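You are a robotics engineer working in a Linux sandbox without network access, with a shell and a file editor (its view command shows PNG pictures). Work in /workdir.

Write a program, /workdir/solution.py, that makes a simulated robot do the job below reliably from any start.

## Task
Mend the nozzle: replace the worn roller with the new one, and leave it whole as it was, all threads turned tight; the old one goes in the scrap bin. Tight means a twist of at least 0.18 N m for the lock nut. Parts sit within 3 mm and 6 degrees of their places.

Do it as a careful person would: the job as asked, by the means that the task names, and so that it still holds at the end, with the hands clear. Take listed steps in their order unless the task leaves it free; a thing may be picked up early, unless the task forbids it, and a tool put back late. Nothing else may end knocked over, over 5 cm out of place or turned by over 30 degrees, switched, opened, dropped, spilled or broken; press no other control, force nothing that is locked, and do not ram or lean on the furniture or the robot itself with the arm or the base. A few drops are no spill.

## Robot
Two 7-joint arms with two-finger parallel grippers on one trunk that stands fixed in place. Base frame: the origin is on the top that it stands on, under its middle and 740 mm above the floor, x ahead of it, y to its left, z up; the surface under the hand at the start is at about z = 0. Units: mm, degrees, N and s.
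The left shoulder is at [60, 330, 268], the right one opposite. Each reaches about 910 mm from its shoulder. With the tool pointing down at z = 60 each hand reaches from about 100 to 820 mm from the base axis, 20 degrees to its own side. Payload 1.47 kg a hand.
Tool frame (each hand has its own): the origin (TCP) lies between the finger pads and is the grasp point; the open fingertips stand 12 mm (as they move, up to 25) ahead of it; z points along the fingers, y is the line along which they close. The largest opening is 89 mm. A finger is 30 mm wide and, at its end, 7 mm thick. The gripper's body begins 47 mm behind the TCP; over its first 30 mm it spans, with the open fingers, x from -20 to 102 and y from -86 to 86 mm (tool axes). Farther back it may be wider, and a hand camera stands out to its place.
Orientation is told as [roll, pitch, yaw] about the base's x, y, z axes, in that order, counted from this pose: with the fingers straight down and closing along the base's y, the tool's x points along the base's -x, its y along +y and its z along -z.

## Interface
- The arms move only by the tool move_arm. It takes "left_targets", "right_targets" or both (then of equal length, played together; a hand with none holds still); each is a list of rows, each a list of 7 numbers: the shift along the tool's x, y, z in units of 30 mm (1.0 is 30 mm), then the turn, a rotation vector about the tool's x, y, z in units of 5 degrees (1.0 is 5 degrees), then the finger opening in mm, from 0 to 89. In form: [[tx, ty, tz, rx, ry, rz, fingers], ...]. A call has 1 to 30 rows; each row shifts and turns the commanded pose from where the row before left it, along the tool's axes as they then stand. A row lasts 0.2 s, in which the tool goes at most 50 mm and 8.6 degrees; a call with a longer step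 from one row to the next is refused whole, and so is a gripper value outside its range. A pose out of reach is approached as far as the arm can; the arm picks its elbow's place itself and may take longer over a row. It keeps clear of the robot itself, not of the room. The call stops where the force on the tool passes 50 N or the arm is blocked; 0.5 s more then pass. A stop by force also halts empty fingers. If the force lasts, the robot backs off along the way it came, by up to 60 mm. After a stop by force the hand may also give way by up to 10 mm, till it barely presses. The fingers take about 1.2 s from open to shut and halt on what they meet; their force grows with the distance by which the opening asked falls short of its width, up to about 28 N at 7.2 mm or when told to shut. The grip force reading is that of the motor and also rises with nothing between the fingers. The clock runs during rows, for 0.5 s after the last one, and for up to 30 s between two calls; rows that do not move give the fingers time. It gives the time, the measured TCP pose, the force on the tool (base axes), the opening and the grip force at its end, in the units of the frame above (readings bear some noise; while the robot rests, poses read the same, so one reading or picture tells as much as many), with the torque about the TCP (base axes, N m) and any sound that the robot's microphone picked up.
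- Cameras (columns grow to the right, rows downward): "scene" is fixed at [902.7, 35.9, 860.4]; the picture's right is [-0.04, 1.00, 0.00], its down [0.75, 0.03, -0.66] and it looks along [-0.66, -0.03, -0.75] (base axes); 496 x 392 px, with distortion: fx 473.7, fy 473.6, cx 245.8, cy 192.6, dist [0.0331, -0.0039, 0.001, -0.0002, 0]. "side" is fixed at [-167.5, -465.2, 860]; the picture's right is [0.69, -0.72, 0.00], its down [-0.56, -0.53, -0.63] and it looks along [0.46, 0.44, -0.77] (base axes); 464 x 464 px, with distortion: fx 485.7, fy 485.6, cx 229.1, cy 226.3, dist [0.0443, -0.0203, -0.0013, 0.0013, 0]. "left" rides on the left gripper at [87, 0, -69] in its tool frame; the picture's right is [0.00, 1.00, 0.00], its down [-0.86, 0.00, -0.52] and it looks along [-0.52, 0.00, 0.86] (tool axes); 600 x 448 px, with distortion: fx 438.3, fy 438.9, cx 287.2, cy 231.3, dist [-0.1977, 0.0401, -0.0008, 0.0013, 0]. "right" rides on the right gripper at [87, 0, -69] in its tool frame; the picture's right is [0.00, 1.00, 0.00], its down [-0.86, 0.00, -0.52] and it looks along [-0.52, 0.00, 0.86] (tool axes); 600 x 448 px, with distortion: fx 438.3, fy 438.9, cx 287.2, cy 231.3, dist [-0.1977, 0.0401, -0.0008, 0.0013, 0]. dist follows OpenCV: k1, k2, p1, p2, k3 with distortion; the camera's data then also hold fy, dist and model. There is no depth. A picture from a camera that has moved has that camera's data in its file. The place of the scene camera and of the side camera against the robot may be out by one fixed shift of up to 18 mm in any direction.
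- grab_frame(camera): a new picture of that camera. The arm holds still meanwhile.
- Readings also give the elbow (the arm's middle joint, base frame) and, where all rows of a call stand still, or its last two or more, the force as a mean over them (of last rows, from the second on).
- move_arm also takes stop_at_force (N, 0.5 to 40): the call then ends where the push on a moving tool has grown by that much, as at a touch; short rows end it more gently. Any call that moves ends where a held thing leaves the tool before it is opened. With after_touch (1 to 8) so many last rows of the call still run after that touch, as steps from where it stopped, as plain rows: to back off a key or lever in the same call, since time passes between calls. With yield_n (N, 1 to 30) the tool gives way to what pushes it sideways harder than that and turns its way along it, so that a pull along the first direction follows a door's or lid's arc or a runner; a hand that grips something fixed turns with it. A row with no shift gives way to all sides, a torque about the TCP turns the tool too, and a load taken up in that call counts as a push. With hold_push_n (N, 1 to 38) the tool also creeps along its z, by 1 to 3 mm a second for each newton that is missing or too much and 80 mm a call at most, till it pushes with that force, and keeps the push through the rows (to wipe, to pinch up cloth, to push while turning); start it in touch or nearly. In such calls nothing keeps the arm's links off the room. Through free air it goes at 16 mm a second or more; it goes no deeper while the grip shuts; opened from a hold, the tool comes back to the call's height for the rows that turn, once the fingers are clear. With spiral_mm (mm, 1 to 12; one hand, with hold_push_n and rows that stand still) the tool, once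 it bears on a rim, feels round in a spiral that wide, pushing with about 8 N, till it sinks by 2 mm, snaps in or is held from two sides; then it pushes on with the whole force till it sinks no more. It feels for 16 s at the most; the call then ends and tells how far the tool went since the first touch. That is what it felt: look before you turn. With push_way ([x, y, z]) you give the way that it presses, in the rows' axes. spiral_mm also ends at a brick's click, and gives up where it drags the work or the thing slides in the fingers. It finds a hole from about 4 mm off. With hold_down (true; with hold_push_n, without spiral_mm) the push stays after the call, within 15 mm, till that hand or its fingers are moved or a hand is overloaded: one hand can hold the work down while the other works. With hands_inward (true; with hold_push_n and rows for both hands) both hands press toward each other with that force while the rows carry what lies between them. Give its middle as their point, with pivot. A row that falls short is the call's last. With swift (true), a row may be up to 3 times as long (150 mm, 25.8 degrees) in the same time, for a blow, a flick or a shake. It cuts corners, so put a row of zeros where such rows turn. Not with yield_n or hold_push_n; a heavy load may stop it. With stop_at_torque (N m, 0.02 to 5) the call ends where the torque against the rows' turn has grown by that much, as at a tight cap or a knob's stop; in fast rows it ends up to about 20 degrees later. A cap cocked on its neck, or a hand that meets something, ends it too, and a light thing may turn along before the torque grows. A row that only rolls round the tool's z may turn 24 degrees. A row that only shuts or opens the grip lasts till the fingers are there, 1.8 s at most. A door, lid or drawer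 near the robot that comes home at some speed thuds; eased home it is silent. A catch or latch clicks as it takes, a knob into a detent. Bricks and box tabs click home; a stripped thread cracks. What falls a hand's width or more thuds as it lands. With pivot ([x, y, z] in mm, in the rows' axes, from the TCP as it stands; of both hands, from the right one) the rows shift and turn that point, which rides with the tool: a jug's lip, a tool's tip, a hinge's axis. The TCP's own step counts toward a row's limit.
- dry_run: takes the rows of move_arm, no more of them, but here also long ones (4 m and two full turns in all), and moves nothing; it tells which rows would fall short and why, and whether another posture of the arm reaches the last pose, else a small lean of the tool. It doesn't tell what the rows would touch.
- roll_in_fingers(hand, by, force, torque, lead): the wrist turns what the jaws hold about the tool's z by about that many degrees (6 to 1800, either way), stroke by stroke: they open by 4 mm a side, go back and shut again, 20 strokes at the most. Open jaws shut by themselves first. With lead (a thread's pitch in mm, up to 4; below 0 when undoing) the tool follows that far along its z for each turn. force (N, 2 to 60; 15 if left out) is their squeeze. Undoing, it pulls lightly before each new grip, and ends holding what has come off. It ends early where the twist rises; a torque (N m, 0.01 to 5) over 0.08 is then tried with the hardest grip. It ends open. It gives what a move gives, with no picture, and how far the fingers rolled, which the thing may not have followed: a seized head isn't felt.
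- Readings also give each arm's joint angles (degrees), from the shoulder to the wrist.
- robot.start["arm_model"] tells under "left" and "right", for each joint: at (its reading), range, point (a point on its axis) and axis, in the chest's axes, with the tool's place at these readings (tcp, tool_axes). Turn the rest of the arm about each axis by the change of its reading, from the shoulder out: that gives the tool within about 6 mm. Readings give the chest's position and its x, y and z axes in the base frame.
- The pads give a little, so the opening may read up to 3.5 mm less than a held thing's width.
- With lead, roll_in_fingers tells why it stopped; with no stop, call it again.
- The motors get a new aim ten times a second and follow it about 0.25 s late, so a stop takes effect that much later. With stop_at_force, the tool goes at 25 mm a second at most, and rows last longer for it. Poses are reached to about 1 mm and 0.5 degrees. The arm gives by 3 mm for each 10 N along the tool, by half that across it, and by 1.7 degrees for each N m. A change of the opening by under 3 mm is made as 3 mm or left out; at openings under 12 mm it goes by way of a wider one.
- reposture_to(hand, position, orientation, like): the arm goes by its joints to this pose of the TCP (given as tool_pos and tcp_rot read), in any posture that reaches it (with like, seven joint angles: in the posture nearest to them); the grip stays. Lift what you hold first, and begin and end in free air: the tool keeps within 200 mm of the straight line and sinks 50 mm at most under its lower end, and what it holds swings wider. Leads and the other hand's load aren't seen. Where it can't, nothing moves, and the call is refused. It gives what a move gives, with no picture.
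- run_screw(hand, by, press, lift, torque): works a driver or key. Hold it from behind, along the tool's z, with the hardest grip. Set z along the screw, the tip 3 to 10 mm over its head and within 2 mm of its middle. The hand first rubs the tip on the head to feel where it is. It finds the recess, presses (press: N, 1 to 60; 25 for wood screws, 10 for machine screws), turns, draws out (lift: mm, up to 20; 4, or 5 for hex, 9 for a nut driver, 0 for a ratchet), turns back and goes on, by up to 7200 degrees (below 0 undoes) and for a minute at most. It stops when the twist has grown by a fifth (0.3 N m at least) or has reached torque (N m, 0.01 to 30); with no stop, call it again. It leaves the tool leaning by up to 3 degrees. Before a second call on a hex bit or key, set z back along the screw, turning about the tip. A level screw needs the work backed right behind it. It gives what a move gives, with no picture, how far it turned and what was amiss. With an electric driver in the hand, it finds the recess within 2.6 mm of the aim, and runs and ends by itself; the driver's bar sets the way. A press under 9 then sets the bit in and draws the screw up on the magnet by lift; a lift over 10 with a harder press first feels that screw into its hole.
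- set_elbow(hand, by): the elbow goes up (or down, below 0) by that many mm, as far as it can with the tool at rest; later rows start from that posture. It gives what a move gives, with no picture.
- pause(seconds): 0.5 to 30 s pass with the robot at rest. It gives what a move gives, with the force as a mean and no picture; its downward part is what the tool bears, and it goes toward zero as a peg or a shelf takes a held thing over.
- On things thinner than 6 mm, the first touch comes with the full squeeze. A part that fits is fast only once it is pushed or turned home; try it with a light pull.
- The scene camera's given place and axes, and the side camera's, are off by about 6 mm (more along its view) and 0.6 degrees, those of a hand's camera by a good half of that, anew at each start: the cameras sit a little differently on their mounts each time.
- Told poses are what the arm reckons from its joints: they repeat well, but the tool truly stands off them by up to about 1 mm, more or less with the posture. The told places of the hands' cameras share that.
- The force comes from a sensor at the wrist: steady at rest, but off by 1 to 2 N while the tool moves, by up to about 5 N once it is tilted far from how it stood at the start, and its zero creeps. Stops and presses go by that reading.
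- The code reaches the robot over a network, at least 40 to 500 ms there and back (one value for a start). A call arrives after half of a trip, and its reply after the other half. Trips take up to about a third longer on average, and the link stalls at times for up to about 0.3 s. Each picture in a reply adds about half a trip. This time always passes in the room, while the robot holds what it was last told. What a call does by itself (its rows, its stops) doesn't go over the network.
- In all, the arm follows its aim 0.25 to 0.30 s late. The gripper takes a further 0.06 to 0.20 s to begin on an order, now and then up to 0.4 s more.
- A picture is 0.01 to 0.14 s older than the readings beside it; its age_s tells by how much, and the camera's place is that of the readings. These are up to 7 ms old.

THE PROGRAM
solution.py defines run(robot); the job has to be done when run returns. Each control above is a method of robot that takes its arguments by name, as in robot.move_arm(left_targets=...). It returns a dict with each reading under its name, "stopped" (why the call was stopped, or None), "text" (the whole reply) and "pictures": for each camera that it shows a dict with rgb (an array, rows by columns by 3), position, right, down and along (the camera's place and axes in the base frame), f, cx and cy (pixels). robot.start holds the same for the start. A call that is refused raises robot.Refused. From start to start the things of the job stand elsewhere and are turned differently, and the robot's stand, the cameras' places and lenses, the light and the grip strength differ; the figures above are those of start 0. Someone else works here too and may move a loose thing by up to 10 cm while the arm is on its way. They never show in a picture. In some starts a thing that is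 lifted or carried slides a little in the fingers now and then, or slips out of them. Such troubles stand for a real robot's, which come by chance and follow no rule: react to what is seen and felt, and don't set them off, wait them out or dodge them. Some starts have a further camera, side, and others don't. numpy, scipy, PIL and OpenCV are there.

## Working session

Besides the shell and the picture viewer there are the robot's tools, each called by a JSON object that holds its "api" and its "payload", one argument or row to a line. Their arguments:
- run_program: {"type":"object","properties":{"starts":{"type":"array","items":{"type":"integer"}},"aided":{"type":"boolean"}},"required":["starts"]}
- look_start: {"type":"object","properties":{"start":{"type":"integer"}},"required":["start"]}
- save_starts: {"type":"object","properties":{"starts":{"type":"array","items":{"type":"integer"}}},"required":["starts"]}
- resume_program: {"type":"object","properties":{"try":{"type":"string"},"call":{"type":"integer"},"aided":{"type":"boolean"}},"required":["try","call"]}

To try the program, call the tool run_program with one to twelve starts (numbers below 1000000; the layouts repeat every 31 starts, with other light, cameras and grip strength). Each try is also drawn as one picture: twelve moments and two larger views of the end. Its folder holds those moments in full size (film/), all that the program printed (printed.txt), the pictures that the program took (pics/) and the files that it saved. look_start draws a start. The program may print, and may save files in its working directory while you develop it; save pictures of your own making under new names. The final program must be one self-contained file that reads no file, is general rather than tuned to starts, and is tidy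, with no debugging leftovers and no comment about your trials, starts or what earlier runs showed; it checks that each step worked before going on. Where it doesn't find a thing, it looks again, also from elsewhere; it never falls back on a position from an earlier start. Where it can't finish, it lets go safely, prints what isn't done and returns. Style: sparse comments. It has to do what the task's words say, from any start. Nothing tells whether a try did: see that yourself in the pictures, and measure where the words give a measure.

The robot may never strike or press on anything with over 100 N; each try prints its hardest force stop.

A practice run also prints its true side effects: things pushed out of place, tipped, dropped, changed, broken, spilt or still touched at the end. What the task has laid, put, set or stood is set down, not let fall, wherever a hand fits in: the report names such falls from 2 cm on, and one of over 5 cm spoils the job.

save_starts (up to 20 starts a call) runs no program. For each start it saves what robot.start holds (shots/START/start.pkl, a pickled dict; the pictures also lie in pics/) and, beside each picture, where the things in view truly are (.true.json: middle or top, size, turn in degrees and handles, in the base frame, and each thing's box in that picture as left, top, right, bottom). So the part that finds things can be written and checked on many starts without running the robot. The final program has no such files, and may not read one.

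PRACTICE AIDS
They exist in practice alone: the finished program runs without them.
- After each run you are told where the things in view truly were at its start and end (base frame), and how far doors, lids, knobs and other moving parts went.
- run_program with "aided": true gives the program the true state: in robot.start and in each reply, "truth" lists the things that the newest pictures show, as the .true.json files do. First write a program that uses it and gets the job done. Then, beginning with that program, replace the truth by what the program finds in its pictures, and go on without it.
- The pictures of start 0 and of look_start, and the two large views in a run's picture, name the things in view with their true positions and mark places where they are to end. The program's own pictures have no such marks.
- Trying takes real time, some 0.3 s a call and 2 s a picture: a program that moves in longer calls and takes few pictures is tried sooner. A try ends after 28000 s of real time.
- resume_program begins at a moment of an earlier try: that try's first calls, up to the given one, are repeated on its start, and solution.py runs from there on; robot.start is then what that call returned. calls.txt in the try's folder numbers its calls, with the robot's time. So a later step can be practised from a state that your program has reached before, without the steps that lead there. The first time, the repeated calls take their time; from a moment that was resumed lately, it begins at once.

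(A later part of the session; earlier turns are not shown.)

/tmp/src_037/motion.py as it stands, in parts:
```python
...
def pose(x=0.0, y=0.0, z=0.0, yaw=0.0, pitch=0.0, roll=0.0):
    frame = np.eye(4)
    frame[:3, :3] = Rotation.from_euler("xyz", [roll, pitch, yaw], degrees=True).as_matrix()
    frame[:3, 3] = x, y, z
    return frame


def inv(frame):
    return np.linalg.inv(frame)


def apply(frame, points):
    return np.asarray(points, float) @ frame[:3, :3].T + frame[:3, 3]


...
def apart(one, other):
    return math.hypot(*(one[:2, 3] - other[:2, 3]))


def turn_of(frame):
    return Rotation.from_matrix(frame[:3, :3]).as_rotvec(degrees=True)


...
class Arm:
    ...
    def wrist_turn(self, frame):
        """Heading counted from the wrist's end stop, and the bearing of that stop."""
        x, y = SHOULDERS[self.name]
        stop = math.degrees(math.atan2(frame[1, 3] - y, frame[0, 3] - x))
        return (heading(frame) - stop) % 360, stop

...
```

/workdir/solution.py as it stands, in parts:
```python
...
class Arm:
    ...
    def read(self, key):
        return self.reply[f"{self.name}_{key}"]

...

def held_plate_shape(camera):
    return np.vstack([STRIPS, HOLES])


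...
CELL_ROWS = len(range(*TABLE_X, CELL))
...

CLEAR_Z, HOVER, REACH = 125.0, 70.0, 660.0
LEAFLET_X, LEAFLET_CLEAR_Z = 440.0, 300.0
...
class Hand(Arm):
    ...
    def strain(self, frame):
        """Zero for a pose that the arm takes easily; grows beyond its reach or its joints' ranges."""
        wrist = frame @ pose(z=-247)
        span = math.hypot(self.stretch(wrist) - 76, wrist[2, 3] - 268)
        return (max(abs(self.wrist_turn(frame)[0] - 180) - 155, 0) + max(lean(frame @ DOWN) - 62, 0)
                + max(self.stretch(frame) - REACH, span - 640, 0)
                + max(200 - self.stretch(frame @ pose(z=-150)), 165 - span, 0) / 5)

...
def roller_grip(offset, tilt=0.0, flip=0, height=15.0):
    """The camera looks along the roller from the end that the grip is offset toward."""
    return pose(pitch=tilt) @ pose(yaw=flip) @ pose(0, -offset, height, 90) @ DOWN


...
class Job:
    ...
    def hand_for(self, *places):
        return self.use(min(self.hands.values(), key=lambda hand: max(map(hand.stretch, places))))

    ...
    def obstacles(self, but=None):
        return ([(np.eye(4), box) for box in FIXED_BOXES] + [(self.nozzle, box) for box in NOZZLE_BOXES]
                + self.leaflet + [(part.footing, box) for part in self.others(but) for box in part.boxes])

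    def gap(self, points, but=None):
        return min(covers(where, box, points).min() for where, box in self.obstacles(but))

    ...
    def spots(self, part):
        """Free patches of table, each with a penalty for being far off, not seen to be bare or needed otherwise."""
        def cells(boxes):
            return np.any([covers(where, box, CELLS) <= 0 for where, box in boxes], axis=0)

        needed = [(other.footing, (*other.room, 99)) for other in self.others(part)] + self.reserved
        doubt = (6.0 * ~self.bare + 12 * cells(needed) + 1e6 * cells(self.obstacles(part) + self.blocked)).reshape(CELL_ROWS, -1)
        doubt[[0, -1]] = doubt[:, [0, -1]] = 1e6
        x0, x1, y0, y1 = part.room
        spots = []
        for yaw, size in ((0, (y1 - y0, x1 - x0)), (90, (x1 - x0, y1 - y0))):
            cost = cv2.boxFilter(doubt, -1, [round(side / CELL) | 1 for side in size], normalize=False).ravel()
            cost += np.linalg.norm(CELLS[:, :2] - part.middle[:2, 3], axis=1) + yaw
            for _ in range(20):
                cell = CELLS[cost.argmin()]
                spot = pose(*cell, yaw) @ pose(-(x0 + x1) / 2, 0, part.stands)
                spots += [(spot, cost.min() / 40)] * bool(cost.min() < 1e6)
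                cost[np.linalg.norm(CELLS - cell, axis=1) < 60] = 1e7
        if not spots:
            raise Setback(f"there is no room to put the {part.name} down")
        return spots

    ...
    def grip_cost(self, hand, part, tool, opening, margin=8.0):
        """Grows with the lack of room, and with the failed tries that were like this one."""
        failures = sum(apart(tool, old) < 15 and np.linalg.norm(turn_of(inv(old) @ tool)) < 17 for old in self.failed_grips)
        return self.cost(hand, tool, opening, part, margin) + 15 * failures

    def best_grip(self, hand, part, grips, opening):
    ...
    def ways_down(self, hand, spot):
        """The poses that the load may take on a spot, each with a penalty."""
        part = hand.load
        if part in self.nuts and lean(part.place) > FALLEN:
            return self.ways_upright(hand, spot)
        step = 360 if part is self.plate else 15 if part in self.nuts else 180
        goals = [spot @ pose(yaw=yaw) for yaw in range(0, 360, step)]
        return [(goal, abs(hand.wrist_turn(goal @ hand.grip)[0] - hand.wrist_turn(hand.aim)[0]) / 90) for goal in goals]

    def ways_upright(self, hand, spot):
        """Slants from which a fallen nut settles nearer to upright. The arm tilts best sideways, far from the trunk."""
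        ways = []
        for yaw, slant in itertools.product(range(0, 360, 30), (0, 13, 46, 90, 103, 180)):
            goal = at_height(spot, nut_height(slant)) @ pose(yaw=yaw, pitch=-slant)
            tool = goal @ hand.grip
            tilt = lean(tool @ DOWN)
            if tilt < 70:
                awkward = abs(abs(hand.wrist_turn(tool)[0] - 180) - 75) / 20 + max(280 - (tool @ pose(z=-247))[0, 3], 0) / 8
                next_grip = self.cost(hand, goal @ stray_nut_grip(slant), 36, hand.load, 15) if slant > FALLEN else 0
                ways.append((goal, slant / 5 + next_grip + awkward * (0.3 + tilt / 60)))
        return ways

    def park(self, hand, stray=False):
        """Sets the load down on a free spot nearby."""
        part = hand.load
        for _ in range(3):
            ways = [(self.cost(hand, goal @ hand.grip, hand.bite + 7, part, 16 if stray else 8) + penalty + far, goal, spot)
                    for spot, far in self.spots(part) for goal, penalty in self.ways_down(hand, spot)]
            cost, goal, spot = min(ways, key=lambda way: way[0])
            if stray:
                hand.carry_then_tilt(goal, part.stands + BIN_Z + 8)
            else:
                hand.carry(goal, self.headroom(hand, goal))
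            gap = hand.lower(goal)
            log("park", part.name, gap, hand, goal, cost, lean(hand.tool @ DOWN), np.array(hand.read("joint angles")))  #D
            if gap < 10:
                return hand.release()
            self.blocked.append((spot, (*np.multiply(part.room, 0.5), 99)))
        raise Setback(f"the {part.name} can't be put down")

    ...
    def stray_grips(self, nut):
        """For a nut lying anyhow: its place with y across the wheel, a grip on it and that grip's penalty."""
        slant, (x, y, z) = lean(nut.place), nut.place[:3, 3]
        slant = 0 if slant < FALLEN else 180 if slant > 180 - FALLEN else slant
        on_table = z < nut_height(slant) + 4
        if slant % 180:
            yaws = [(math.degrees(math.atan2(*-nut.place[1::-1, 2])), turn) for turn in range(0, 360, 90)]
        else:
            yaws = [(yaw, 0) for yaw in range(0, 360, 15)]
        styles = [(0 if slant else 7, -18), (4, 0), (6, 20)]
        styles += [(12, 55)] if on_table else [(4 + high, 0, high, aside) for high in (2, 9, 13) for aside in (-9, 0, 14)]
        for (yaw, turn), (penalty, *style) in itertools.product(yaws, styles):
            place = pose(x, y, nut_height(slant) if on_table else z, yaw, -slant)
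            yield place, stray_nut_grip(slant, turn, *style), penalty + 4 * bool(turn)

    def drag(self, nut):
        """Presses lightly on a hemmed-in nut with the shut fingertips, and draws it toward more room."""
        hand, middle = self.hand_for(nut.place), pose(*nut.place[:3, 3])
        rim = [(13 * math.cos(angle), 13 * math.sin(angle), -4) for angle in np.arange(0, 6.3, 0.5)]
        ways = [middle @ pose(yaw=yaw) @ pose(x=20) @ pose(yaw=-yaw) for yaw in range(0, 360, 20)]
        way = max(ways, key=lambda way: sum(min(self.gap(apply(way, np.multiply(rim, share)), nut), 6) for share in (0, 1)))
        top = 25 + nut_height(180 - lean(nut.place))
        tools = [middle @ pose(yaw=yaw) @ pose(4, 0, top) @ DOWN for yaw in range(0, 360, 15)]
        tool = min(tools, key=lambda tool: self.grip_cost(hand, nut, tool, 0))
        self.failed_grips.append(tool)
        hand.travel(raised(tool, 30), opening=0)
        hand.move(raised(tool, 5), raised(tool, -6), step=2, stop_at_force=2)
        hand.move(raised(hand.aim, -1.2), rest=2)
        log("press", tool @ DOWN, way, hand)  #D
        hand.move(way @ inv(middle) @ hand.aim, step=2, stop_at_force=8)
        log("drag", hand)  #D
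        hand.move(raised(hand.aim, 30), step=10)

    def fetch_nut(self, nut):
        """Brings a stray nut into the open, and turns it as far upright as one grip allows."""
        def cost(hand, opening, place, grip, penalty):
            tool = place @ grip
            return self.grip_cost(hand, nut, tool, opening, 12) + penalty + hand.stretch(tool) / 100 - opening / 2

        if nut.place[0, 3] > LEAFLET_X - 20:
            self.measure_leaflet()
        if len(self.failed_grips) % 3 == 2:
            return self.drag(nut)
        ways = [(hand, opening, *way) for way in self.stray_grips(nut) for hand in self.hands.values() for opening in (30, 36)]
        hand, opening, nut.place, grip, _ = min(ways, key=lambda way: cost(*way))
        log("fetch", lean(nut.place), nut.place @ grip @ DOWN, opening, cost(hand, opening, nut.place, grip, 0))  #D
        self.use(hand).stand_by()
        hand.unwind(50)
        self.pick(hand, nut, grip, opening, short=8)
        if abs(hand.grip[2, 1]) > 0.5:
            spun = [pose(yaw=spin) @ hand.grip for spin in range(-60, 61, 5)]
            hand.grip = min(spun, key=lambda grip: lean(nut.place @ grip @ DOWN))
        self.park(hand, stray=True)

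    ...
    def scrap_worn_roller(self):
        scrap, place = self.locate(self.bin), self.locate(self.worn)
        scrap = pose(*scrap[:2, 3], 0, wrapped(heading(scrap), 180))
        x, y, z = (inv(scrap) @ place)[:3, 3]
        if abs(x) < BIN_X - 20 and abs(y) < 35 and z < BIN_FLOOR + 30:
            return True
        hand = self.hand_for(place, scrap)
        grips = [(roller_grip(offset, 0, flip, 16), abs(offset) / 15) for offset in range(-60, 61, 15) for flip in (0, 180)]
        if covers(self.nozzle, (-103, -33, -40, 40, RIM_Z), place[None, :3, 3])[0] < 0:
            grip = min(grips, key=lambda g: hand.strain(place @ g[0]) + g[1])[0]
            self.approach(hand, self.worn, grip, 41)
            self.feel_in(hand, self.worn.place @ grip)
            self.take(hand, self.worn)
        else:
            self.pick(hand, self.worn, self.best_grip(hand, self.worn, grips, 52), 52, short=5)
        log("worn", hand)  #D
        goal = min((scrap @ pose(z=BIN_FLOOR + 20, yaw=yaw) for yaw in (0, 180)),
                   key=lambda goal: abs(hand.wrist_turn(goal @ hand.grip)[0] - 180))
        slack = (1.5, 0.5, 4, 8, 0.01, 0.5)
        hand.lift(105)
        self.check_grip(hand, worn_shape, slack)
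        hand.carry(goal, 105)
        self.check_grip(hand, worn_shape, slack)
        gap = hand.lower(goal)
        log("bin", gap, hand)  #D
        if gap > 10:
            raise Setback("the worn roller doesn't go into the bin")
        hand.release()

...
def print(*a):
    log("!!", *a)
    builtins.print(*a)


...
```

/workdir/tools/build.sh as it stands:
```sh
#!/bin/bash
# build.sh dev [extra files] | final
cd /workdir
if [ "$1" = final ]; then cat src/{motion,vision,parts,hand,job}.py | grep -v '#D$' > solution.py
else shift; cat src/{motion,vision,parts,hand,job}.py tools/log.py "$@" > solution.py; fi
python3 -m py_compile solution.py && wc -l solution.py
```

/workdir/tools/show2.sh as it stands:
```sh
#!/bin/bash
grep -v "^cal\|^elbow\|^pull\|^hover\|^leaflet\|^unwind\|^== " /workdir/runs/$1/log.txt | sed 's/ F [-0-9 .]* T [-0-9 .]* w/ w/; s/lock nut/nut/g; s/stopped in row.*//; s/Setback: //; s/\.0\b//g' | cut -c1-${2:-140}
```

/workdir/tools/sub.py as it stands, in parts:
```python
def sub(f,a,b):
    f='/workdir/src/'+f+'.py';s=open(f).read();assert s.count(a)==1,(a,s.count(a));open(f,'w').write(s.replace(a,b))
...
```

{"api": "run_program", "payload": {
  "starts": [62,63,64,65,66,67,68,69,70,71,72,61]
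}}

```text
start 62: the program ran to its end; ended at 1102 s after 495 calls; force stops 0; side effects: none; picture: runs/042_start62/film.png
truly, at the start (base frame, mm): new roller middle [277.0, -348.0, 23.0], turned 124.0 degrees; sole plate middle [306.0, 20.0, 45.0], turned -90.0 degrees; lock nut middle [352.0, 96.0, 46.0], turned -90.0 degrees; lock nut middle [352.0, -56.0, 46.0], turned -90.0 degrees; worn roller middle [284.0, 20.0, 36.0], turned -90.0 degrees; scrap bin top [265.0, 345.0, 8.0], turned -90.0 degrees; leaflet middle [581.0, 80.0, 133.0], turned -100.0 degrees; turbo nozzle middle [339.0, 20.0, 31.0], turned -90.0 degrees; scrap bin middle [265.0, 345.0, 35.0], turned -90.0 degrees
truly, at the end (base frame, mm): new roller middle [283.0, 21.0, 36.0], turned -90.0 degrees; sole plate middle [305.0, 21.0, 45.0], turned -90.0 degrees; lock nut middle [351.0, 97.0, 46.0], turned 70.0 degrees; lock nut middle [351.0, -55.0, 46.0], turned -122.0 degrees; worn roller middle [266.0, 345.0, 28.0], turned 90.0 degrees; scrap bin top [265.0, 345.0, 8.0], turned -90.0 degrees; scrap bin middle [265.0, 345.0, 35.0], turned -90.0 degrees
The nozzle is mended.

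start 63: the program ran to its end; ended at 1208 s after 563 calls; force stops 0; side effects: none; picture: runs/042_start63/film.png
truly, at the start (base frame, mm): new roller middle [264.0, -239.0, 23.0], turned 167.0 degrees; sole plate middle [306.0, 20.0, 45.0], turned -90.0 degrees; lock nut middle [352.0, 96.0, 46.0], turned -90.0 degrees; lock nut middle [352.0, -56.0, 46.0], turned -90.0 degrees; worn roller middle [284.0, 20.0, 36.0], turned -90.0 degrees; leaflet middle [594.0, -78.0, 133.0], turned -78.0 degrees; turbo nozzle middle [339.0, 20.0, 31.0], turned -90.0 degrees; scrap bin middle [265.0, 345.0, 35.0], turned -90.0 degrees
truly, at the end (base frame, mm): new roller middle [284.0, 20.0, 36.0], turned -90.0 degrees; sole plate middle [305.0, 21.0, 45.0], turned -91.0 degrees; lock nut middle [353.0, 96.0, 46.0], turned -107.0 degrees; lock nut middle [351.0, -56.0, 46.0], turned 54.0 degrees; worn roller middle [266.0, 346.0, 28.0], turned 90.0 degrees; scrap bin top [265.0, 345.0, 8.0], turned -90.0 degrees; scrap bin middle [265.0, 345.0, 35.0], turned -90.0 degrees
Setback: the new roller has moved.
The nozzle is mended.

start 64: the program ran to its end; ended at 1152 s after 501 calls; force stops 0; side effects: none; picture: runs/042_start64/film.png
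truly, at the start (base frame, mm): new roller middle [171.0, -498.0, 23.0], turned -141.0 degrees; sole plate middle [306.0, -130.0, 45.0], turned -90.0 degrees; lock nut middle [352.0, -54.0, 46.0], turned -90.0 degrees; lock nut middle [352.0, -206.0, 46.0], turned -90.0 degrees; worn roller middle [284.0, -130.0, 36.0], turned -90.0 degrees; scrap bin top [265.0, 195.0, 8.0], turned -90.0 degrees; leaflet middle [613.0, -134.0, 133.0], turned -98.0 degrees; turbo nozzle middle [339.0, -130.0, 31.0], turned -90.0 degrees; scrap bin middle [265.0, 195.0, 35.0], turned -90.0 degrees
truly, at the end (base frame, mm): new roller middle [284.0, -129.0, 36.0], turned 90.0 degrees; sole plate middle [305.0, -130.0, 45.0], turned -91.0 degrees; lock nut middle [353.0, -54.0, 46.0], turned 148.0 degrees; lock nut middle [351.0, -206.0, 46.0], turned 61.0 degrees; worn roller middle [265.0, 196.0, 28.0], turned -90.0 degrees; scrap bin top [265.0, 195.0, 8.0], turned -90.0 degrees; scrap bin middle [265.0, 195.0, 35.0], turned -90.0 degrees
The nozzle is mended.

start 65: the program ran to its end; ended at 1061 s after 451 calls; force stops 0; side effects: none; picture: runs/042_start65/film.png
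truly, at the start (base frame, mm): new roller middle [146.0, -141.0, 20.0], turned -101.0 degrees; sole plate middle [306.0, -130.0, 45.0], turned -90.0 degrees; lock nut middle [352.0, -54.0, 46.0], turned -90.0 degrees; lock nut middle [352.0, -206.0, 46.0], turned -90.0 degrees; worn roller middle [284.0, -130.0, 36.0], turned -90.0 degrees; leaflet middle [592.0, -260.0, 133.0], turned -79.0 degrees; turbo nozzle middle [338.0, -130.0, 31.0], turned -90.0 degrees; scrap bin middle [265.0, 195.0, 35.0], turned -90.0 degrees
truly, at the end (base frame, mm): new roller middle [284.0, -130.0, 36.0], turned -90.0 degrees; sole plate middle [305.0, -130.0, 45.0], turned -90.0 degrees; lock nut middle [352.0, -54.0, 46.0], turned 178.0 degrees; lock nut middle [351.0, -206.0, 46.0], turned -113.0 degrees; worn roller middle [266.0, 195.0, 28.0], turned -90.0 degrees; scrap bin middle [265.0, 195.0, 35.0], turned -90.0 degrees
The nozzle is mended.

start 66: the program ran to its end; ended at 901 s after 464 calls; force stops 0; side effects: none; picture: runs/042_start66/film.png
truly, at the start (base frame, mm): new roller middle [231.0, -198.0, 24.0], turned 45.0 degrees; sole plate middle [306.0, 70.0, 45.0], turned -90.0 degrees; lock nut middle [352.0, 146.0, 46.0], turned -90.0 degrees; lock nut middle [352.0, -6.0, 46.0], turned -90.0 degrees; worn roller middle [284.0, 70.0, 36.0], turned -90.0 degrees; leaflet middle [589.0, -41.0, 133.0], turned -94.0 degrees; scrap bin middle [265.0, 395.0, 35.0], turned -90.0 degrees; turbo nozzle middle [339.0, 70.0, 31.0], turned -90.0 degrees
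truly, at the end (base frame, mm): new roller middle [283.0, 70.0, 36.0], turned 90.0 degrees; sole plate middle [304.0, 70.0, 45.0], turned -90.0 degrees; lock nut middle [351.0, 146.0, 46.0], turned 73.0 degrees; lock nut middle [351.0, -6.0, 46.0], turned 58.0 degrees; worn roller middle [265.0, 394.0, 28.0], turned 90.0 degrees; scrap bin top [265.0, 395.0, 8.0], turned -90.0 degrees; scrap bin middle [265.0, 395.0, 35.0], turned -90.0 degrees
The nozzle is mended.

start 67: the program ran to its end; ended at 1037 s after 511 calls; force stops 0; side effects: none; picture: runs/042_start67/film.png
truly, at the start (base frame, mm): new roller middle [154.0, -172.0, 23.0], turned -36.0 degrees; sole plate middle [306.0, 70.0, 45.0], turned -90.0 degrees; lock nut middle [352.0, 146.0, 46.0], turned -90.0 degrees; lock nut middle [352.0, -6.0, 46.0], turned -90.0 degrees; worn roller middle [284.0, 70.0, 36.0], turned -90.0 degrees; scrap bin top [265.0, 395.0, 8.0], turned -90.0 degrees; turbo nozzle middle [339.0, 70.0, 31.0], turned -90.0 degrees; leaflet middle [567.0, 79.0, 133.0], turned -93.0 degrees; scrap bin middle [265.0, 395.0, 35.0], turned -90.0 degrees
truly, at the end (base frame, mm): new roller middle [283.0, 71.0, 36.0], turned -90.0 degrees; sole plate middle [304.0, 71.0, 45.0], turned -90.0 degrees; lock nut middle [351.0, 147.0, 46.0], turned 69.0 degrees; lock nut middle [351.0, -5.0, 46.0], turned 77.0 degrees; worn roller middle [265.0, 394.0, 28.0], turned 90.0 degrees; scrap bin top [265.0, 395.0, 8.0], turned -90.0 degrees; scrap bin middle [265.0, 395.0, 35.0], turned -90.0 degrees
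Setback: the fingers can't get at the sole plate.
The nozzle is mended.

start 68: the program ran to its end; ended at 1019 s after 499 calls; force stops 0; side effects: none; picture: runs/042_start68/film.png
truly, at the start (base frame, mm): new roller middle [232.0, -291.0, 24.0], turned -30.0 degrees; sole plate middle [306.0, -30.0, 45.0], turned -90.0 degrees; lock nut middle [352.0, 46.0, 46.0], turned -90.0 degrees; lock nut middle [352.0, -106.0, 46.0], turned -90.0 degrees; worn roller middle [284.0, -30.0, 36.0], turned -90.0 degrees; scrap bin top [265.0, 295.0, 8.0], turned -90.0 degrees; leaflet middle [578.0, -156.0, 133.0], turned -89.0 degrees; turbo nozzle middle [338.0, -30.0, 31.0], turned -90.0 degrees; scrap bin middle [265.0, 295.0, 35.0], turned -90.0 degrees
truly, at the end (base frame, mm): new roller middle [285.0, -30.0, 36.0], turned 89.0 degrees; sole plate middle [306.0, -29.0, 45.0], turned -91.0 degrees; lock nut middle [353.0, 46.0, 46.0], turned -115.0 degrees; lock nut middle [351.0, -106.0, 46.0], turned 50.0 degrees; worn roller middle [266.0, 296.0, 28.0], turned -90.0 degrees; scrap bin top [265.0, 295.0, 8.0], turned -90.0 degrees; scrap bin middle [265.0, 295.0, 35.0], turned -90.0 degrees
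Setback: the fingers missed the new roller.
The nozzle is mended.

start 69: the program ran to its end; ended at 1060 s after 494 calls; force stops 0; side effects: none; picture: runs/042_start69/film.png
truly, at the start (base frame, mm): new roller middle [252.0, -168.0, 24.0], turned 38.0 degrees; sole plate middle [306.0, 70.0, 45.0], turned -90.0 degrees; lock nut middle [352.0, 146.0, 46.0], turned -90.0 degrees; lock nut middle [352.0, -6.0, 46.0], turned -90.0 degrees; worn roller middle [284.0, 70.0, 36.0], turned -90.0 degrees; scrap bin top [265.0, 395.0, 8.0], turned -90.0 degrees; leaflet middle [578.0, 130.0, 133.0], turned -96.0 degrees; turbo nozzle middle [339.0, 70.0, 31.0], turned -90.0 degrees; scrap bin middle [265.0, 395.0, 35.0], turned -90.0 degrees
truly, at the end (base frame, mm): new roller middle [284.0, 70.0, 36.0], turned 90.0 degrees; sole plate middle [305.0, 69.0, 45.0], turned -90.0 degrees; lock nut middle [352.0, 145.0, 46.0], turned -92.0 degrees; lock nut middle [351.0, -7.0, 46.0], turned -141.0 degrees; worn roller middle [265.0, 394.0, 28.0], turned 90.0 degrees; scrap bin top [265.0, 395.0, 8.0], turned -90.0 degrees; scrap bin middle [265.0, 395.0, 35.0], turned -90.0 degrees
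Setback: the fingers can't get at the sole plate.
Setback: the lock nut slipped out of the fingers.
The nozzle is mended.

start 70: the program ran to its end; ended at 1073 s after 508 calls; force stops 0; side effects: none; picture: runs/042_start70/film.png
truly, at the start (base frame, mm): new roller middle [225.0, -470.0, 24.0], turned 162.0 degrees; sole plate middle [306.0, -130.0, 45.0], turned -90.0 degrees; lock nut middle [352.0, -54.0, 46.0], turned -90.0 degrees; lock nut middle [352.0, -206.0, 46.0], turned -90.0 degrees; worn roller middle [284.0, -130.0, 36.0], turned -90.0 degrees; scrap bin top [265.0, 195.0, 8.0], turned -90.0 degrees; leaflet middle [603.0, -71.0, 133.0], turned -97.0 degrees; turbo nozzle middle [338.0, -130.0, 31.0], turned -90.0 degrees; scrap bin middle [265.0, 195.0, 35.0], turned -90.0 degrees
truly, at the end (base frame, mm): new roller middle [284.0, -129.0, 36.0], turned 89.0 degrees; sole plate middle [306.0, -129.0, 45.0], turned -91.0 degrees; lock nut middle [353.0, -54.0, 46.0], turned 145.0 degrees; lock nut middle [351.0, -206.0, 46.0], turned -122.0 degrees; worn roller middle [264.0, 195.0, 28.0], turned -90.0 degrees; scrap bin top [265.0, 195.0, 8.0], turned -90.0 degrees; scrap bin middle [265.0, 195.0, 35.0], turned -90.0 degrees
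The nozzle is mended.

start 71: the program ran to its end; ended at 1284 s after 626 calls; force stops 0; side effects: none; picture: runs/042_start71/film.png
truly, at the start (base frame, mm): new roller middle [298.0, -286.0, 21.0], turned 102.0 degrees; sole plate middle [306.0, 70.0, 45.0], turned -90.0 degrees; lock nut middle [352.0, 146.0, 46.0], turned -90.0 degrees; lock nut middle [352.0, -6.0, 46.0], turned -90.0 degrees; worn roller middle [284.0, 70.0, 36.0], turned -90.0 degrees; scrap bin top [265.0, 395.0, 8.0], turned -90.0 degrees; leaflet middle [581.0, 3.0, 133.0], turned -89.0 degrees; turbo nozzle middle [339.0, 70.0, 31.0], turned -90.0 degrees; scrap bin middle [265.0, 395.0, 35.0], turned -90.0 degrees
truly, at the end (base frame, mm): new roller middle [284.0, 70.0, 36.0], turned -90.0 degrees; sole plate middle [306.0, 70.0, 45.0], turned -91.0 degrees; lock nut middle [352.0, 146.0, 46.0], turned -81.0 degrees; lock nut middle [351.0, -6.0, 46.0], turned -107.0 degrees; worn roller middle [265.0, 392.0, 28.0], turned 90.0 degrees; scrap bin top [265.0, 395.0, 8.0], turned -90.0 degrees; scrap bin middle [265.0, 395.0, 35.0], turned -90.0 degrees
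Setback: the fingers can't get at the new roller.
Setback: the right hand was held up (out of reach).
Setback: the fingers can't get at the new roller.
Setback: the fingers can't get at the sole plate.
Setback: the lock nut slipped out of the fingers.
Setback: the lock nut slipped out of the fingers.
The nozzle is mended.

start 72: the program ran to its end; ended at 982 s after 491 calls; force stops 0; side effects: none; picture: runs/042_start72/film.png
truly, at the start (base frame, mm): new roller middle [301.0, -427.0, 22.0], turned -18.0 degrees; sole plate middle [306.0, -80.0, 45.0], turned -90.0 degrees; lock nut middle [352.0, -4.0, 46.0], turned -90.0 degrees; lock nut middle [352.0, -156.0, 46.0], turned -90.0 degrees; worn roller middle [284.0, -80.0, 36.0], turned -90.0 degrees; scrap bin top [265.0, 245.0, 8.0], turned -90.0 degrees; turbo nozzle middle [338.0, -80.0, 31.0], turned -90.0 degrees; scrap bin middle [265.0, 245.0, 35.0], turned -90.0 degrees; leaflet middle [593.0, -176.0, 133.0], turned -87.0 degrees
truly, at the end (base frame, mm): new roller middle [284.0, -81.0, 36.0], turned 90.0 degrees; sole plate middle [305.0, -81.0, 45.0], turned -90.0 degrees; lock nut middle [352.0, -5.0, 46.0], turned 160.0 degrees; lock nut middle [351.0, -157.0, 46.0], turned 62.0 degrees; worn roller middle [265.0, 245.0, 28.0], turned -90.0 degrees; scrap bin top [265.0, 245.0, 8.0], turned -90.0 degrees; scrap bin middle [265.0, 245.0, 35.0], turned -90.0 degrees
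The nozzle is mended.

start 61: the program ran to its end; ended at 945 s after 464 calls; force stops 0; side effects: none; picture: runs/042_start61/film.png
truly, at the start (base frame, mm): new roller middle [200.0, -184.0, 24.0], turned 164.0 degrees; sole plate middle [306.0, 70.0, 45.0], turned -90.0 degrees; lock nut middle [352.0, 146.0, 46.0], turned -90.0 degrees; lock nut middle [352.0, -6.0, 46.0], turned -90.0 degrees; worn roller middle [284.0, 70.0, 36.0], turned -90.0 degrees; scrap bin top [265.0, 395.0, 8.0], turned -90.0 degrees; leaflet middle [599.0, 7.0, 133.0], turned -101.0 degrees; turbo nozzle middle [339.0, 70.0, 31.0], turned -90.0 degrees; scrap bin middle [265.0, 395.0, 35.0], turned -90.0 degrees
truly, at the end (base frame, mm): new roller middle [284.0, 71.0, 36.0], turned -90.0 degrees; sole plate middle [305.0, 71.0, 45.0], turned -90.0 degrees; lock nut middle [351.0, 147.0, 46.0], turned -50.0 degrees; lock nut middle [352.0, -5.0, 46.0], turned 75.0 degrees; worn roller middle [265.0, 393.0, 28.0], turned 90.0 degrees; scrap bin top [265.0, 395.0, 8.0], turned -90.0 degrees; scrap bin middle [265.0, 395.0, 35.0], turned -90.0 degrees
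The nozzle is mended.
```

```bash
cd /workdir; for s in 61 62 63 64 65 66 67 68 69 70 71 72; do echo "$s: plate $(grep '^plate ' runs/042_start$s/log.txt | cut -d' ' -f2 | xargs) slides $(grep -c '^slide' runs/042_start$s/log.txt) | twists $(grep '^twists' runs/042_start$s/log.txt | sed 's/.* \([-0-9.]*\))/\1/' | xargs) | held min $(grep '^held ' runs/042_start$s/log.txt | awk '{print $NF}' | sort -n | head -3 | xargs) | cal $(grep '^cal' runs/042_start$s/log.txt | sed 's/.*> \([0-9.]*\) <.*/\1/' | xargs)"; done; tools/show2.sh 042_start71 | sed -n '/worn roller <26/,$p' | head -80
```

```text
61: plate 1.04 slides 0 | twists 26.3 30.7 | held min 0.44 0.49 0.64 | cal 0.94 0.98
62: plate 0.08 slides 0 | twists 26.7 0.5 29.7 | held min 0.52 0.52 0.54 | cal 0.96 0.98
63: plate 15.32 slides 4 | twists -3 -3.4 30.5 -3.4 1.3 32.6 | held min 0.5 0.51 0.68 | cal 0.96 0.98
64: plate 11.91 slides 1 | twists 27.7 37.1 | held min 0.4 0.48 0.49 | cal 0.95 0.96
65: plate 0.06 slides 0 | twists 30 26.9 | held min 0.45 0.52 0.65 | cal 0.96 0.96
66: plate -0.2 slides 0 | twists 27.3 30.8 | held min 0.43 0.53 0.6 | cal 0.98 0.99
67: plate -0.11 slides 0 | twists -0 29.6 -0.4 -2.8 31.3 | held min 0.48 0.55 0.65 | cal 0.97 0.99
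68: plate -0.34 slides 0 | twists 29.8 31.7 | held min 0.42 0.44 0.56 | cal 0.95 0.95
69: plate 0.12 slides 0 | twists 27.9 30.4 | held min 0.46 0.49 0.68 | cal 0.96 0.99
70: plate 0.11 slides 0 | twists 34.4 -0.7 -1.2 30.1 | held min 0.5 0.53 0.69 | cal 0.95 0.96
71: plate 13.97 slides 2 | twists 33.9 -0.9 -0.2 37.5 | held min 0.41 0.44 0.64 | cal 0.96 0.99
72: plate 1.03 slides 0 | twists 31.8 33.8 33.9 | held min 0.42 0.5 0.62 | cal 0.95 0.96
loc worn roller <264.1 391.2 26.5 / -0.4 0 0.2> 0.91
loc new roller <298 -285.6 20.2 / -0.2 -0 11.9> 0.79
roll -24.57
pick new roller [r t532 p 297.4 -362.9 97.3 w51.9] 36.58
!! the fingers can't get at the new roller.
loc new roller <298.5 -286.3 20.1 / 0.2 0 11.8> 0.8
roll -25.63
heldup [r t543 p 285.6 -319.9 124 w51.9] <285.9 -319.9 104.5 / -167.2 0.2 -78.2> (-14.1 -65.8 22.7 181.2 29.9 53.5 59.7)
!! the right hand was held up (out of reach).
loc new roller <298.2 -286.3 19.5 / 0.5 0 11.8> 0.78
roll -26.23
pick new roller [r t566 p 303.8 -332.3 35.5 w51.9] 35.31
grip <3.8 -46.3 16.5 / 166.8 -0.3 -90>
park new roller -0.74 [r t583 p 395 -333.9 35.4 w41.1 STOP] <392 -288 20 / 0 0 0> 2.9 13.5 (101.2 -28.4 -104.1 142.5 -36.3 51.3 117.1)
loc new roller <392.1 -287.8 18.6 / 0.6 0 -0.1> 0.77
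roll -0.18
shell <352.3 69.3 -0 / 0 -0 0.2> 1
pick new roller [r t609 p 392 -317.4 60.8 w51.9] 33.37
!! the fingers can't get at the new roller.
loc new roller <420.1 -212.9 20.7 / 0.1 0 -7.4> 0.75
roll -18.53
pick new roller [r t625 p 413.7 -241.1 37.7 w51.9] 36.61
grip <2.8 -30.2 17 / 170.4 -0 -90.1>
park new roller -0.12 [r t641 p 407.5 -242.3 36.9 w40.7 STOP] <404 -212 20 / 0 0 0> 0.48 9.4 (30.1 7.1 -16.5 143.7 6.6 38.8 98.1)
loc new roller <405 -211.8 19.1 / 0.4 0 0.1> 0.73
roll -1.31
shell <352.3 69.4 -0 / 0 -0 0.2> 1
pick new roller [r t665 p 405.1 -241.9 33.9 w51.9] 34.05
grip <0 -29.3 15.1 / 179.8 0 -90>
held new roller <0 0.1 0.9 / -0.5 -0 -0.1> 0.73
low end -0.14 [r t684 p 284 97.8 86.4 w39.6]
pushed 4 [r t690 p 284.6 96.2 88.5 w39.6]
level [r t692 p 284.2 98.6 76.5 w39.6]
down [r t694 p 284.3 98.9 71.6 w39.6]
loc new roller <284 67.1 35.8 / -0.1 0 0.1> 0.78
loc sole plate <184.6 67.8 -44.2 / 0.7 0 -0.4> 0.89
shell <352.6 69.4 -0 / 0 -0 0.2> 1
pick sole plate [l t730 p 186.5 69.6 45.8 w17.6] 20.27
!! the fingers can't get at the sole plate.
loc sole plate <188 67.6 -34.8 / -0.1 0 -0.1> 1
shell <352.7 69.4 -0 / 0 -0 0.2> 1
pick sole plate [l t754 p 187.8 68 29.4 w18] 29.67
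held sole plate <-1.4 1.5 -10.6 / 0.4 -0.2 0> 0.82
plate 13.97 [l t765 p 355.8 69.4 89 w14.1 STOP]
slide 9.97 [l t767 p 355 69.7 85 w14.1]
slide 5.47 [l t768 p 355 68.8 80.5 w14.1]
loc sole plate <353.3 68.9 -1.5 / -0.1 -0 0.2> 1
loc nut <308.8 -104.3 12.1 / -0 0 0> 0.89
pick nut [r t801 p 308.8 -99 32.3 w36.3] 32.06
held nut <1.3 0 -0.9 / -0 -0.7 0> 0.64
stud (0.2 -0.2) 0.93
set 0.06 [r t812 p 353.2 -2.1 75.3 w25.3 STOP]
twists 11 -0 (8.2 11.2 14.7 33.9)
loc nut <353.1 -7.5 48.3 / -0.6 0.7 0.1> 0.97
loc nut <383.8 254.8 11.9 / 0 -0 0> 0.94
pick nut [l t972 p 387.2 258.7 32 w36.1] 31.95
slip [l t979 p 371.8 210.2 94.6 w0 STOP] 
!! the nut slipped out of the fingers.
loc nut <416.7 252.7 5.5 / -180 -0.1 180> 0.98
fetch 180 <415.5 257.1 29.3 / 0 -18 -75> 36 -14.37
pick nut [l t1002 p 415.3 257.7 29.3 w36.1] 29.27
slip [l t1022 p 408.4 352.4 45.7 w0 STOP] 
!! the nut slipped out of the fingers.
loc nut <408.7 371.1 11.4 / -179.2 89.1 -90.2> 0.99
fetch 90.88 <408.9 380.4 31.6 / 0 -18 -91> 36 -14.47
pick nut [l t1047 p 409.6 380.5 31.8 w35.6] 31.63
park nut -0.05 [l t1067 p 408.4 354.7 26 w25.3 STOP] <408 372 13.2 / 0 -13 -90> 9.56 60.1 (-6.7 30.3 32.7 134.1 -66.4 82.2 167.8)
loc nut <408.4 367.9 11.8 / 0 -0 0> 0.93
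pick nut [l t1089 p 408.3 372.9 32.4 w36.1] 31.76
held nut <0.7 -0.7 -1.4 / 0 -1 -0> 0.81
stud (-1 0.1) 1
set -0.15 [l t1104 p 352.4 149.6 75.5 w25.3 STOP]
twists 5 0.04 (-3.8 0.5 1.2 0.3 -0.9 -0.9)
twists 8 0.04 (-1.5 -1.4 0.6 -0.2 -1.3 -0.2)
twists 11 0.02 (8.2 5 11.6 17.9 19.7 24.3 14.6 4.9 13.8 22.7 37.5)
loc nut <352.2 145.1 49.8 / 0.1 0.8 1.3> 0.99
!! The nozzle is mended.
```

```bash
cd /workdir; tools/build.sh final; cat > tools/lint.py <<'E'
import ast, re, collections
src = open('/workdir/solution.py').read(); tree = ast.parse(src)
for f in ast.walk(tree):
    if isinstance(f, ast.FunctionDef):
        stores = {n.id for n in ast.walk(f) if isinstance(n, ast.Name) and isinstance(n.ctx, ast.Store)} | {a.arg for a in f.args.args}
        loads = {n.id for n in ast.walk(f) if isinstance(n, ast.Name) and isinstance(n.ctx, ast.Load)}
        un = stores - loads - {'_', 'self'}
        if un: print('unused local', f.name, un)
words = collections.Counter(re.findall(r'[A-Za-z_]\w*', src))
for n in ast.walk(tree):
    if isinstance(n, (ast.FunctionDef, ast.ClassDef)) and words[n.name] < 2: print('unused def', n.name)
for n in tree.body:
    if isinstance(n, ast.Assign):
        for m in ast.walk(n):
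            if isinstance(m, ast.Name) and isinstance(m.ctx, ast.Store) and words[m.id] < 2: print('unused const', m.id)
attrs_s = {n.attr for n in ast.walk(tree) if isinstance(n, ast.Attribute) and isinstance(n.ctx, ast.Store)}
attrs_l = {n.attr for n in ast.walk(tree) if isinstance(n, ast.Attribute) and isinstance(n.ctx, ast.Load)}
print('unused attrs', attrs_s - attrs_l)
for i, l in enumerate(src.split('\n'), 1):
    if len(l) > 120: print('long', i, len(l), l.strip()[:60])
    if '#' in l: print('comment', i, l.strip()[-100:])
E
python3 tools/lint.py; grep -n "log(\|mark(" solution.py
```

```text
1459 solution.py
unused local held_plate_shape {'camera'}
unused local park {'cost'}
unused def run
unused attrs set()
comment 157 if self.adrift:  # a spiral that runs out leaves the commanded pose off the true one
comment 174 # ---------------------------------------------------------------- pictures
comment 271 # ---------------------------------------------------------------- edge models
comment 272 dge sample is a point, its tangent, a point within the shape and the colour that is stronger within.
comment 385 # ---------------------------------------------------------------- the parts
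comment 386 e and plate share a frame: origin on the table under the tab, x toward the neck, y along the roller.
comment 541 # ---------------------------------------------------------------- room on the table
comment 562 # ---------------------------------------------------------------- the hands
comment 729 # ---------------------------------------------------------------- the job
comment 736 # Boxes are (x from, x to, y from, y to, top).
comment 818 # ---- room to move
long 851 129 doubt = (6.0 * ~self.bare + 12 * cells(needed) + 1e6 * cells
comment 867 # ---- looking
comment 999 # ---- handling
long 1003 124 failures = sum(apart(tool, old) < 15 and np.linalg.norm(turn
long 1070 124 awkward = abs(abs(hand.wrist_turn(tool)[0] - 180) - 75) / 20
long 1079 124 ways = [(self.cost(hand, goal @ hand.grip, hand.bite + 7, pa
comment 1112 # ---- the nuts
long 1178 122 styles += [(12, 55)] if on_table else [(4 + high, 0, high, a
long 1188 124 way = max(ways, key=lambda way: sum(min(self.gap(apply(way, 
long 1209 127 ways = [(hand, opening, *way) for way in self.stray_grips(nu
comment 1225 if came_off:  # it may lie behind a roller, and is sought again when it is needed
comment 1281 # ---- the sole plate
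comment 1319 goal = self.nozzle @ pose(x=2)  # so that its step passes the rim
comment 1326 # ---- the rollers
long 1350 124 grips = [(roller_grip(offset, 0, flip, 16), abs(offset) / 15
comment 1417 # ---- the whole
551:    light = np.log(rgb.mean(2))
```

```bash
cd /workdir; python3 - <<'E'
exec(open('tools/sub.py').read())
sub('job','''        doubt = (6.0 * ~self.bare + 12 * cells(needed) + 1e6 * cells(self.obstacles(part) + self.blocked)).reshape(CELL_ROWS, -1)
''','''        taken = self.obstacles(part) + self.blocked
        doubt = (6.0 * ~self.bare + 12 * cells(needed) + 1e6 * cells(taken)).reshape(CELL_ROWS, -1)
''')
sub('job','''        failures = sum(apart(tool, old) < 15 and np.linalg.norm(turn_of(inv(old) @ tool)) < 17 for old in self.failed_grips)
''','''        failures = sum(apart(tool, old) < 15 and np.linalg.norm(turn_of(inv(old) @ tool)) < 17
                       for old in self.failed_grips)
''')
sub('job','''                awkward = abs(abs(hand.wrist_turn(tool)[0] - 180) - 75) / 20 + max(280 - (tool @ pose(z=-247))[0, 3], 0) / 8
''','''                wrist = tool @ pose(z=-WRIST)
                awkward = abs(abs(hand.wrist_turn(tool)[0] - 180) - 75) / 20 + max(280 - wrist[0, 3], 0) / 8
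''')
sub('hand','frame @ pose(z=-247)','frame @ pose(z=-WRIST)')
sub('hand','CLEAR_Z, HOVER, REACH = 125.0, 70.0, 660.0','CLEAR_Z, HOVER, REACH, WRIST = 125.0, 70.0, 660.0, 247.0')
sub('job','''        part = hand.load
        for _ in range(3):
            ways = [(self.cost(hand, goal @ hand.grip, hand.bite + 7, part, 16 if stray else 8) + penalty + far, goal, spot)
                    for spot, far in self.spots(part) for goal, penalty in self.ways_down(hand, spot)]
            cost, goal, spot = min(ways, key=lambda way: way[0])
''','''        part, margin = hand.load, 16 if stray else 8
        for _ in range(3):
            ways = [(self.cost(hand, goal @ hand.grip, hand.bite + 7, part, margin) + penalty + far, goal, spot)
                    for spot, far in self.spots(part) for goal, penalty in self.ways_down(hand, spot)]
            _, goal, spot = min(ways, key=lambda way: way[0])
''')
sub('job','gap, hand, goal, cost, lean','gap, hand, goal, lean')
sub('job','''        styles += [(12, 55)] if on_table else [(4 + high, 0, high, aside) for high in (2, 9, 13) for aside in (-9, 0, 14)]
''','''        if on_table:
            styles.append((12, 55))
        else:
            styles += [(4 + high, 0, high, aside) for high in (2, 9, 13) for aside in (-9, 0, 14)]
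''')
sub('job','''        hand, middle = self.hand_for(nut.place), pose(*nut.place[:3, 3])
        rim = [(13 * math.cos(angle), 13 * math.sin(angle), -4) for angle in np.arange(0, 6.3, 0.5)]
        ways = [middle @ pose(yaw=yaw) @ pose(x=20) @ pose(yaw=-yaw) for yaw in range(0, 360, 20)]
        way = max(ways, key=lambda way: sum(min(self.gap(apply(way, np.multiply(rim, share)), nut), 6) for share in (0, 1)))
''','''        hand, middle = self.hand_for(nut.place), pose(*nut.place[:3, 3])
        rim = np.array([(13 * math.cos(angle), 13 * math.sin(angle), -4) for angle in np.arange(0, 6.3, 0.5)])
        ways = [middle @ pose(yaw=yaw) @ pose(x=20) @ pose(yaw=-yaw) for yaw in range(0, 360, 20)]
        way = max(ways, key=lambda way: sum(min(self.gap(apply(way, share * rim), nut), 6) for share in (0, 1)))
''')
sub('job','''        ways = [(hand, opening, *way) for way in self.stray_grips(nut) for hand in self.hands.values() for opening in (30, 36)]
''','''        ways = [(hand, opening, *way) for way in self.stray_grips(nut)
                for hand in self.hands.values() for opening in (30, 36)]
''')
sub('job','''        grips = [(roller_grip(offset, 0, flip, 16), abs(offset) / 15) for offset in range(-60, 61, 15) for flip in (0, 180)]
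''','''        grips = [(roller_grip(offset, 0, flip, 16), abs(offset) / 15)
                 for offset in range(-60, 61, 15) for flip in (0, 180)]
''')
sub('parts','def held_plate_shape(camera):','def held_plate_shape(_camera):')
s=open('src/motion.py').read()
open('src/motion.py','w').write('"""Replaces the worn roller of the nozzle: lock nuts and sole plate off, rollers swapped, all put back tight."""\n'+s)
E
tools/build.sh final; python3 tools/lint.py | grep -v comment; cp solution.py /workdir/tools/final_a.py; tools/build.sh dev
```

```text
1468 solution.py
unused local held_plate_shape {'_camera'}
unused def run
unused attrs set()
1561 solution.py
```

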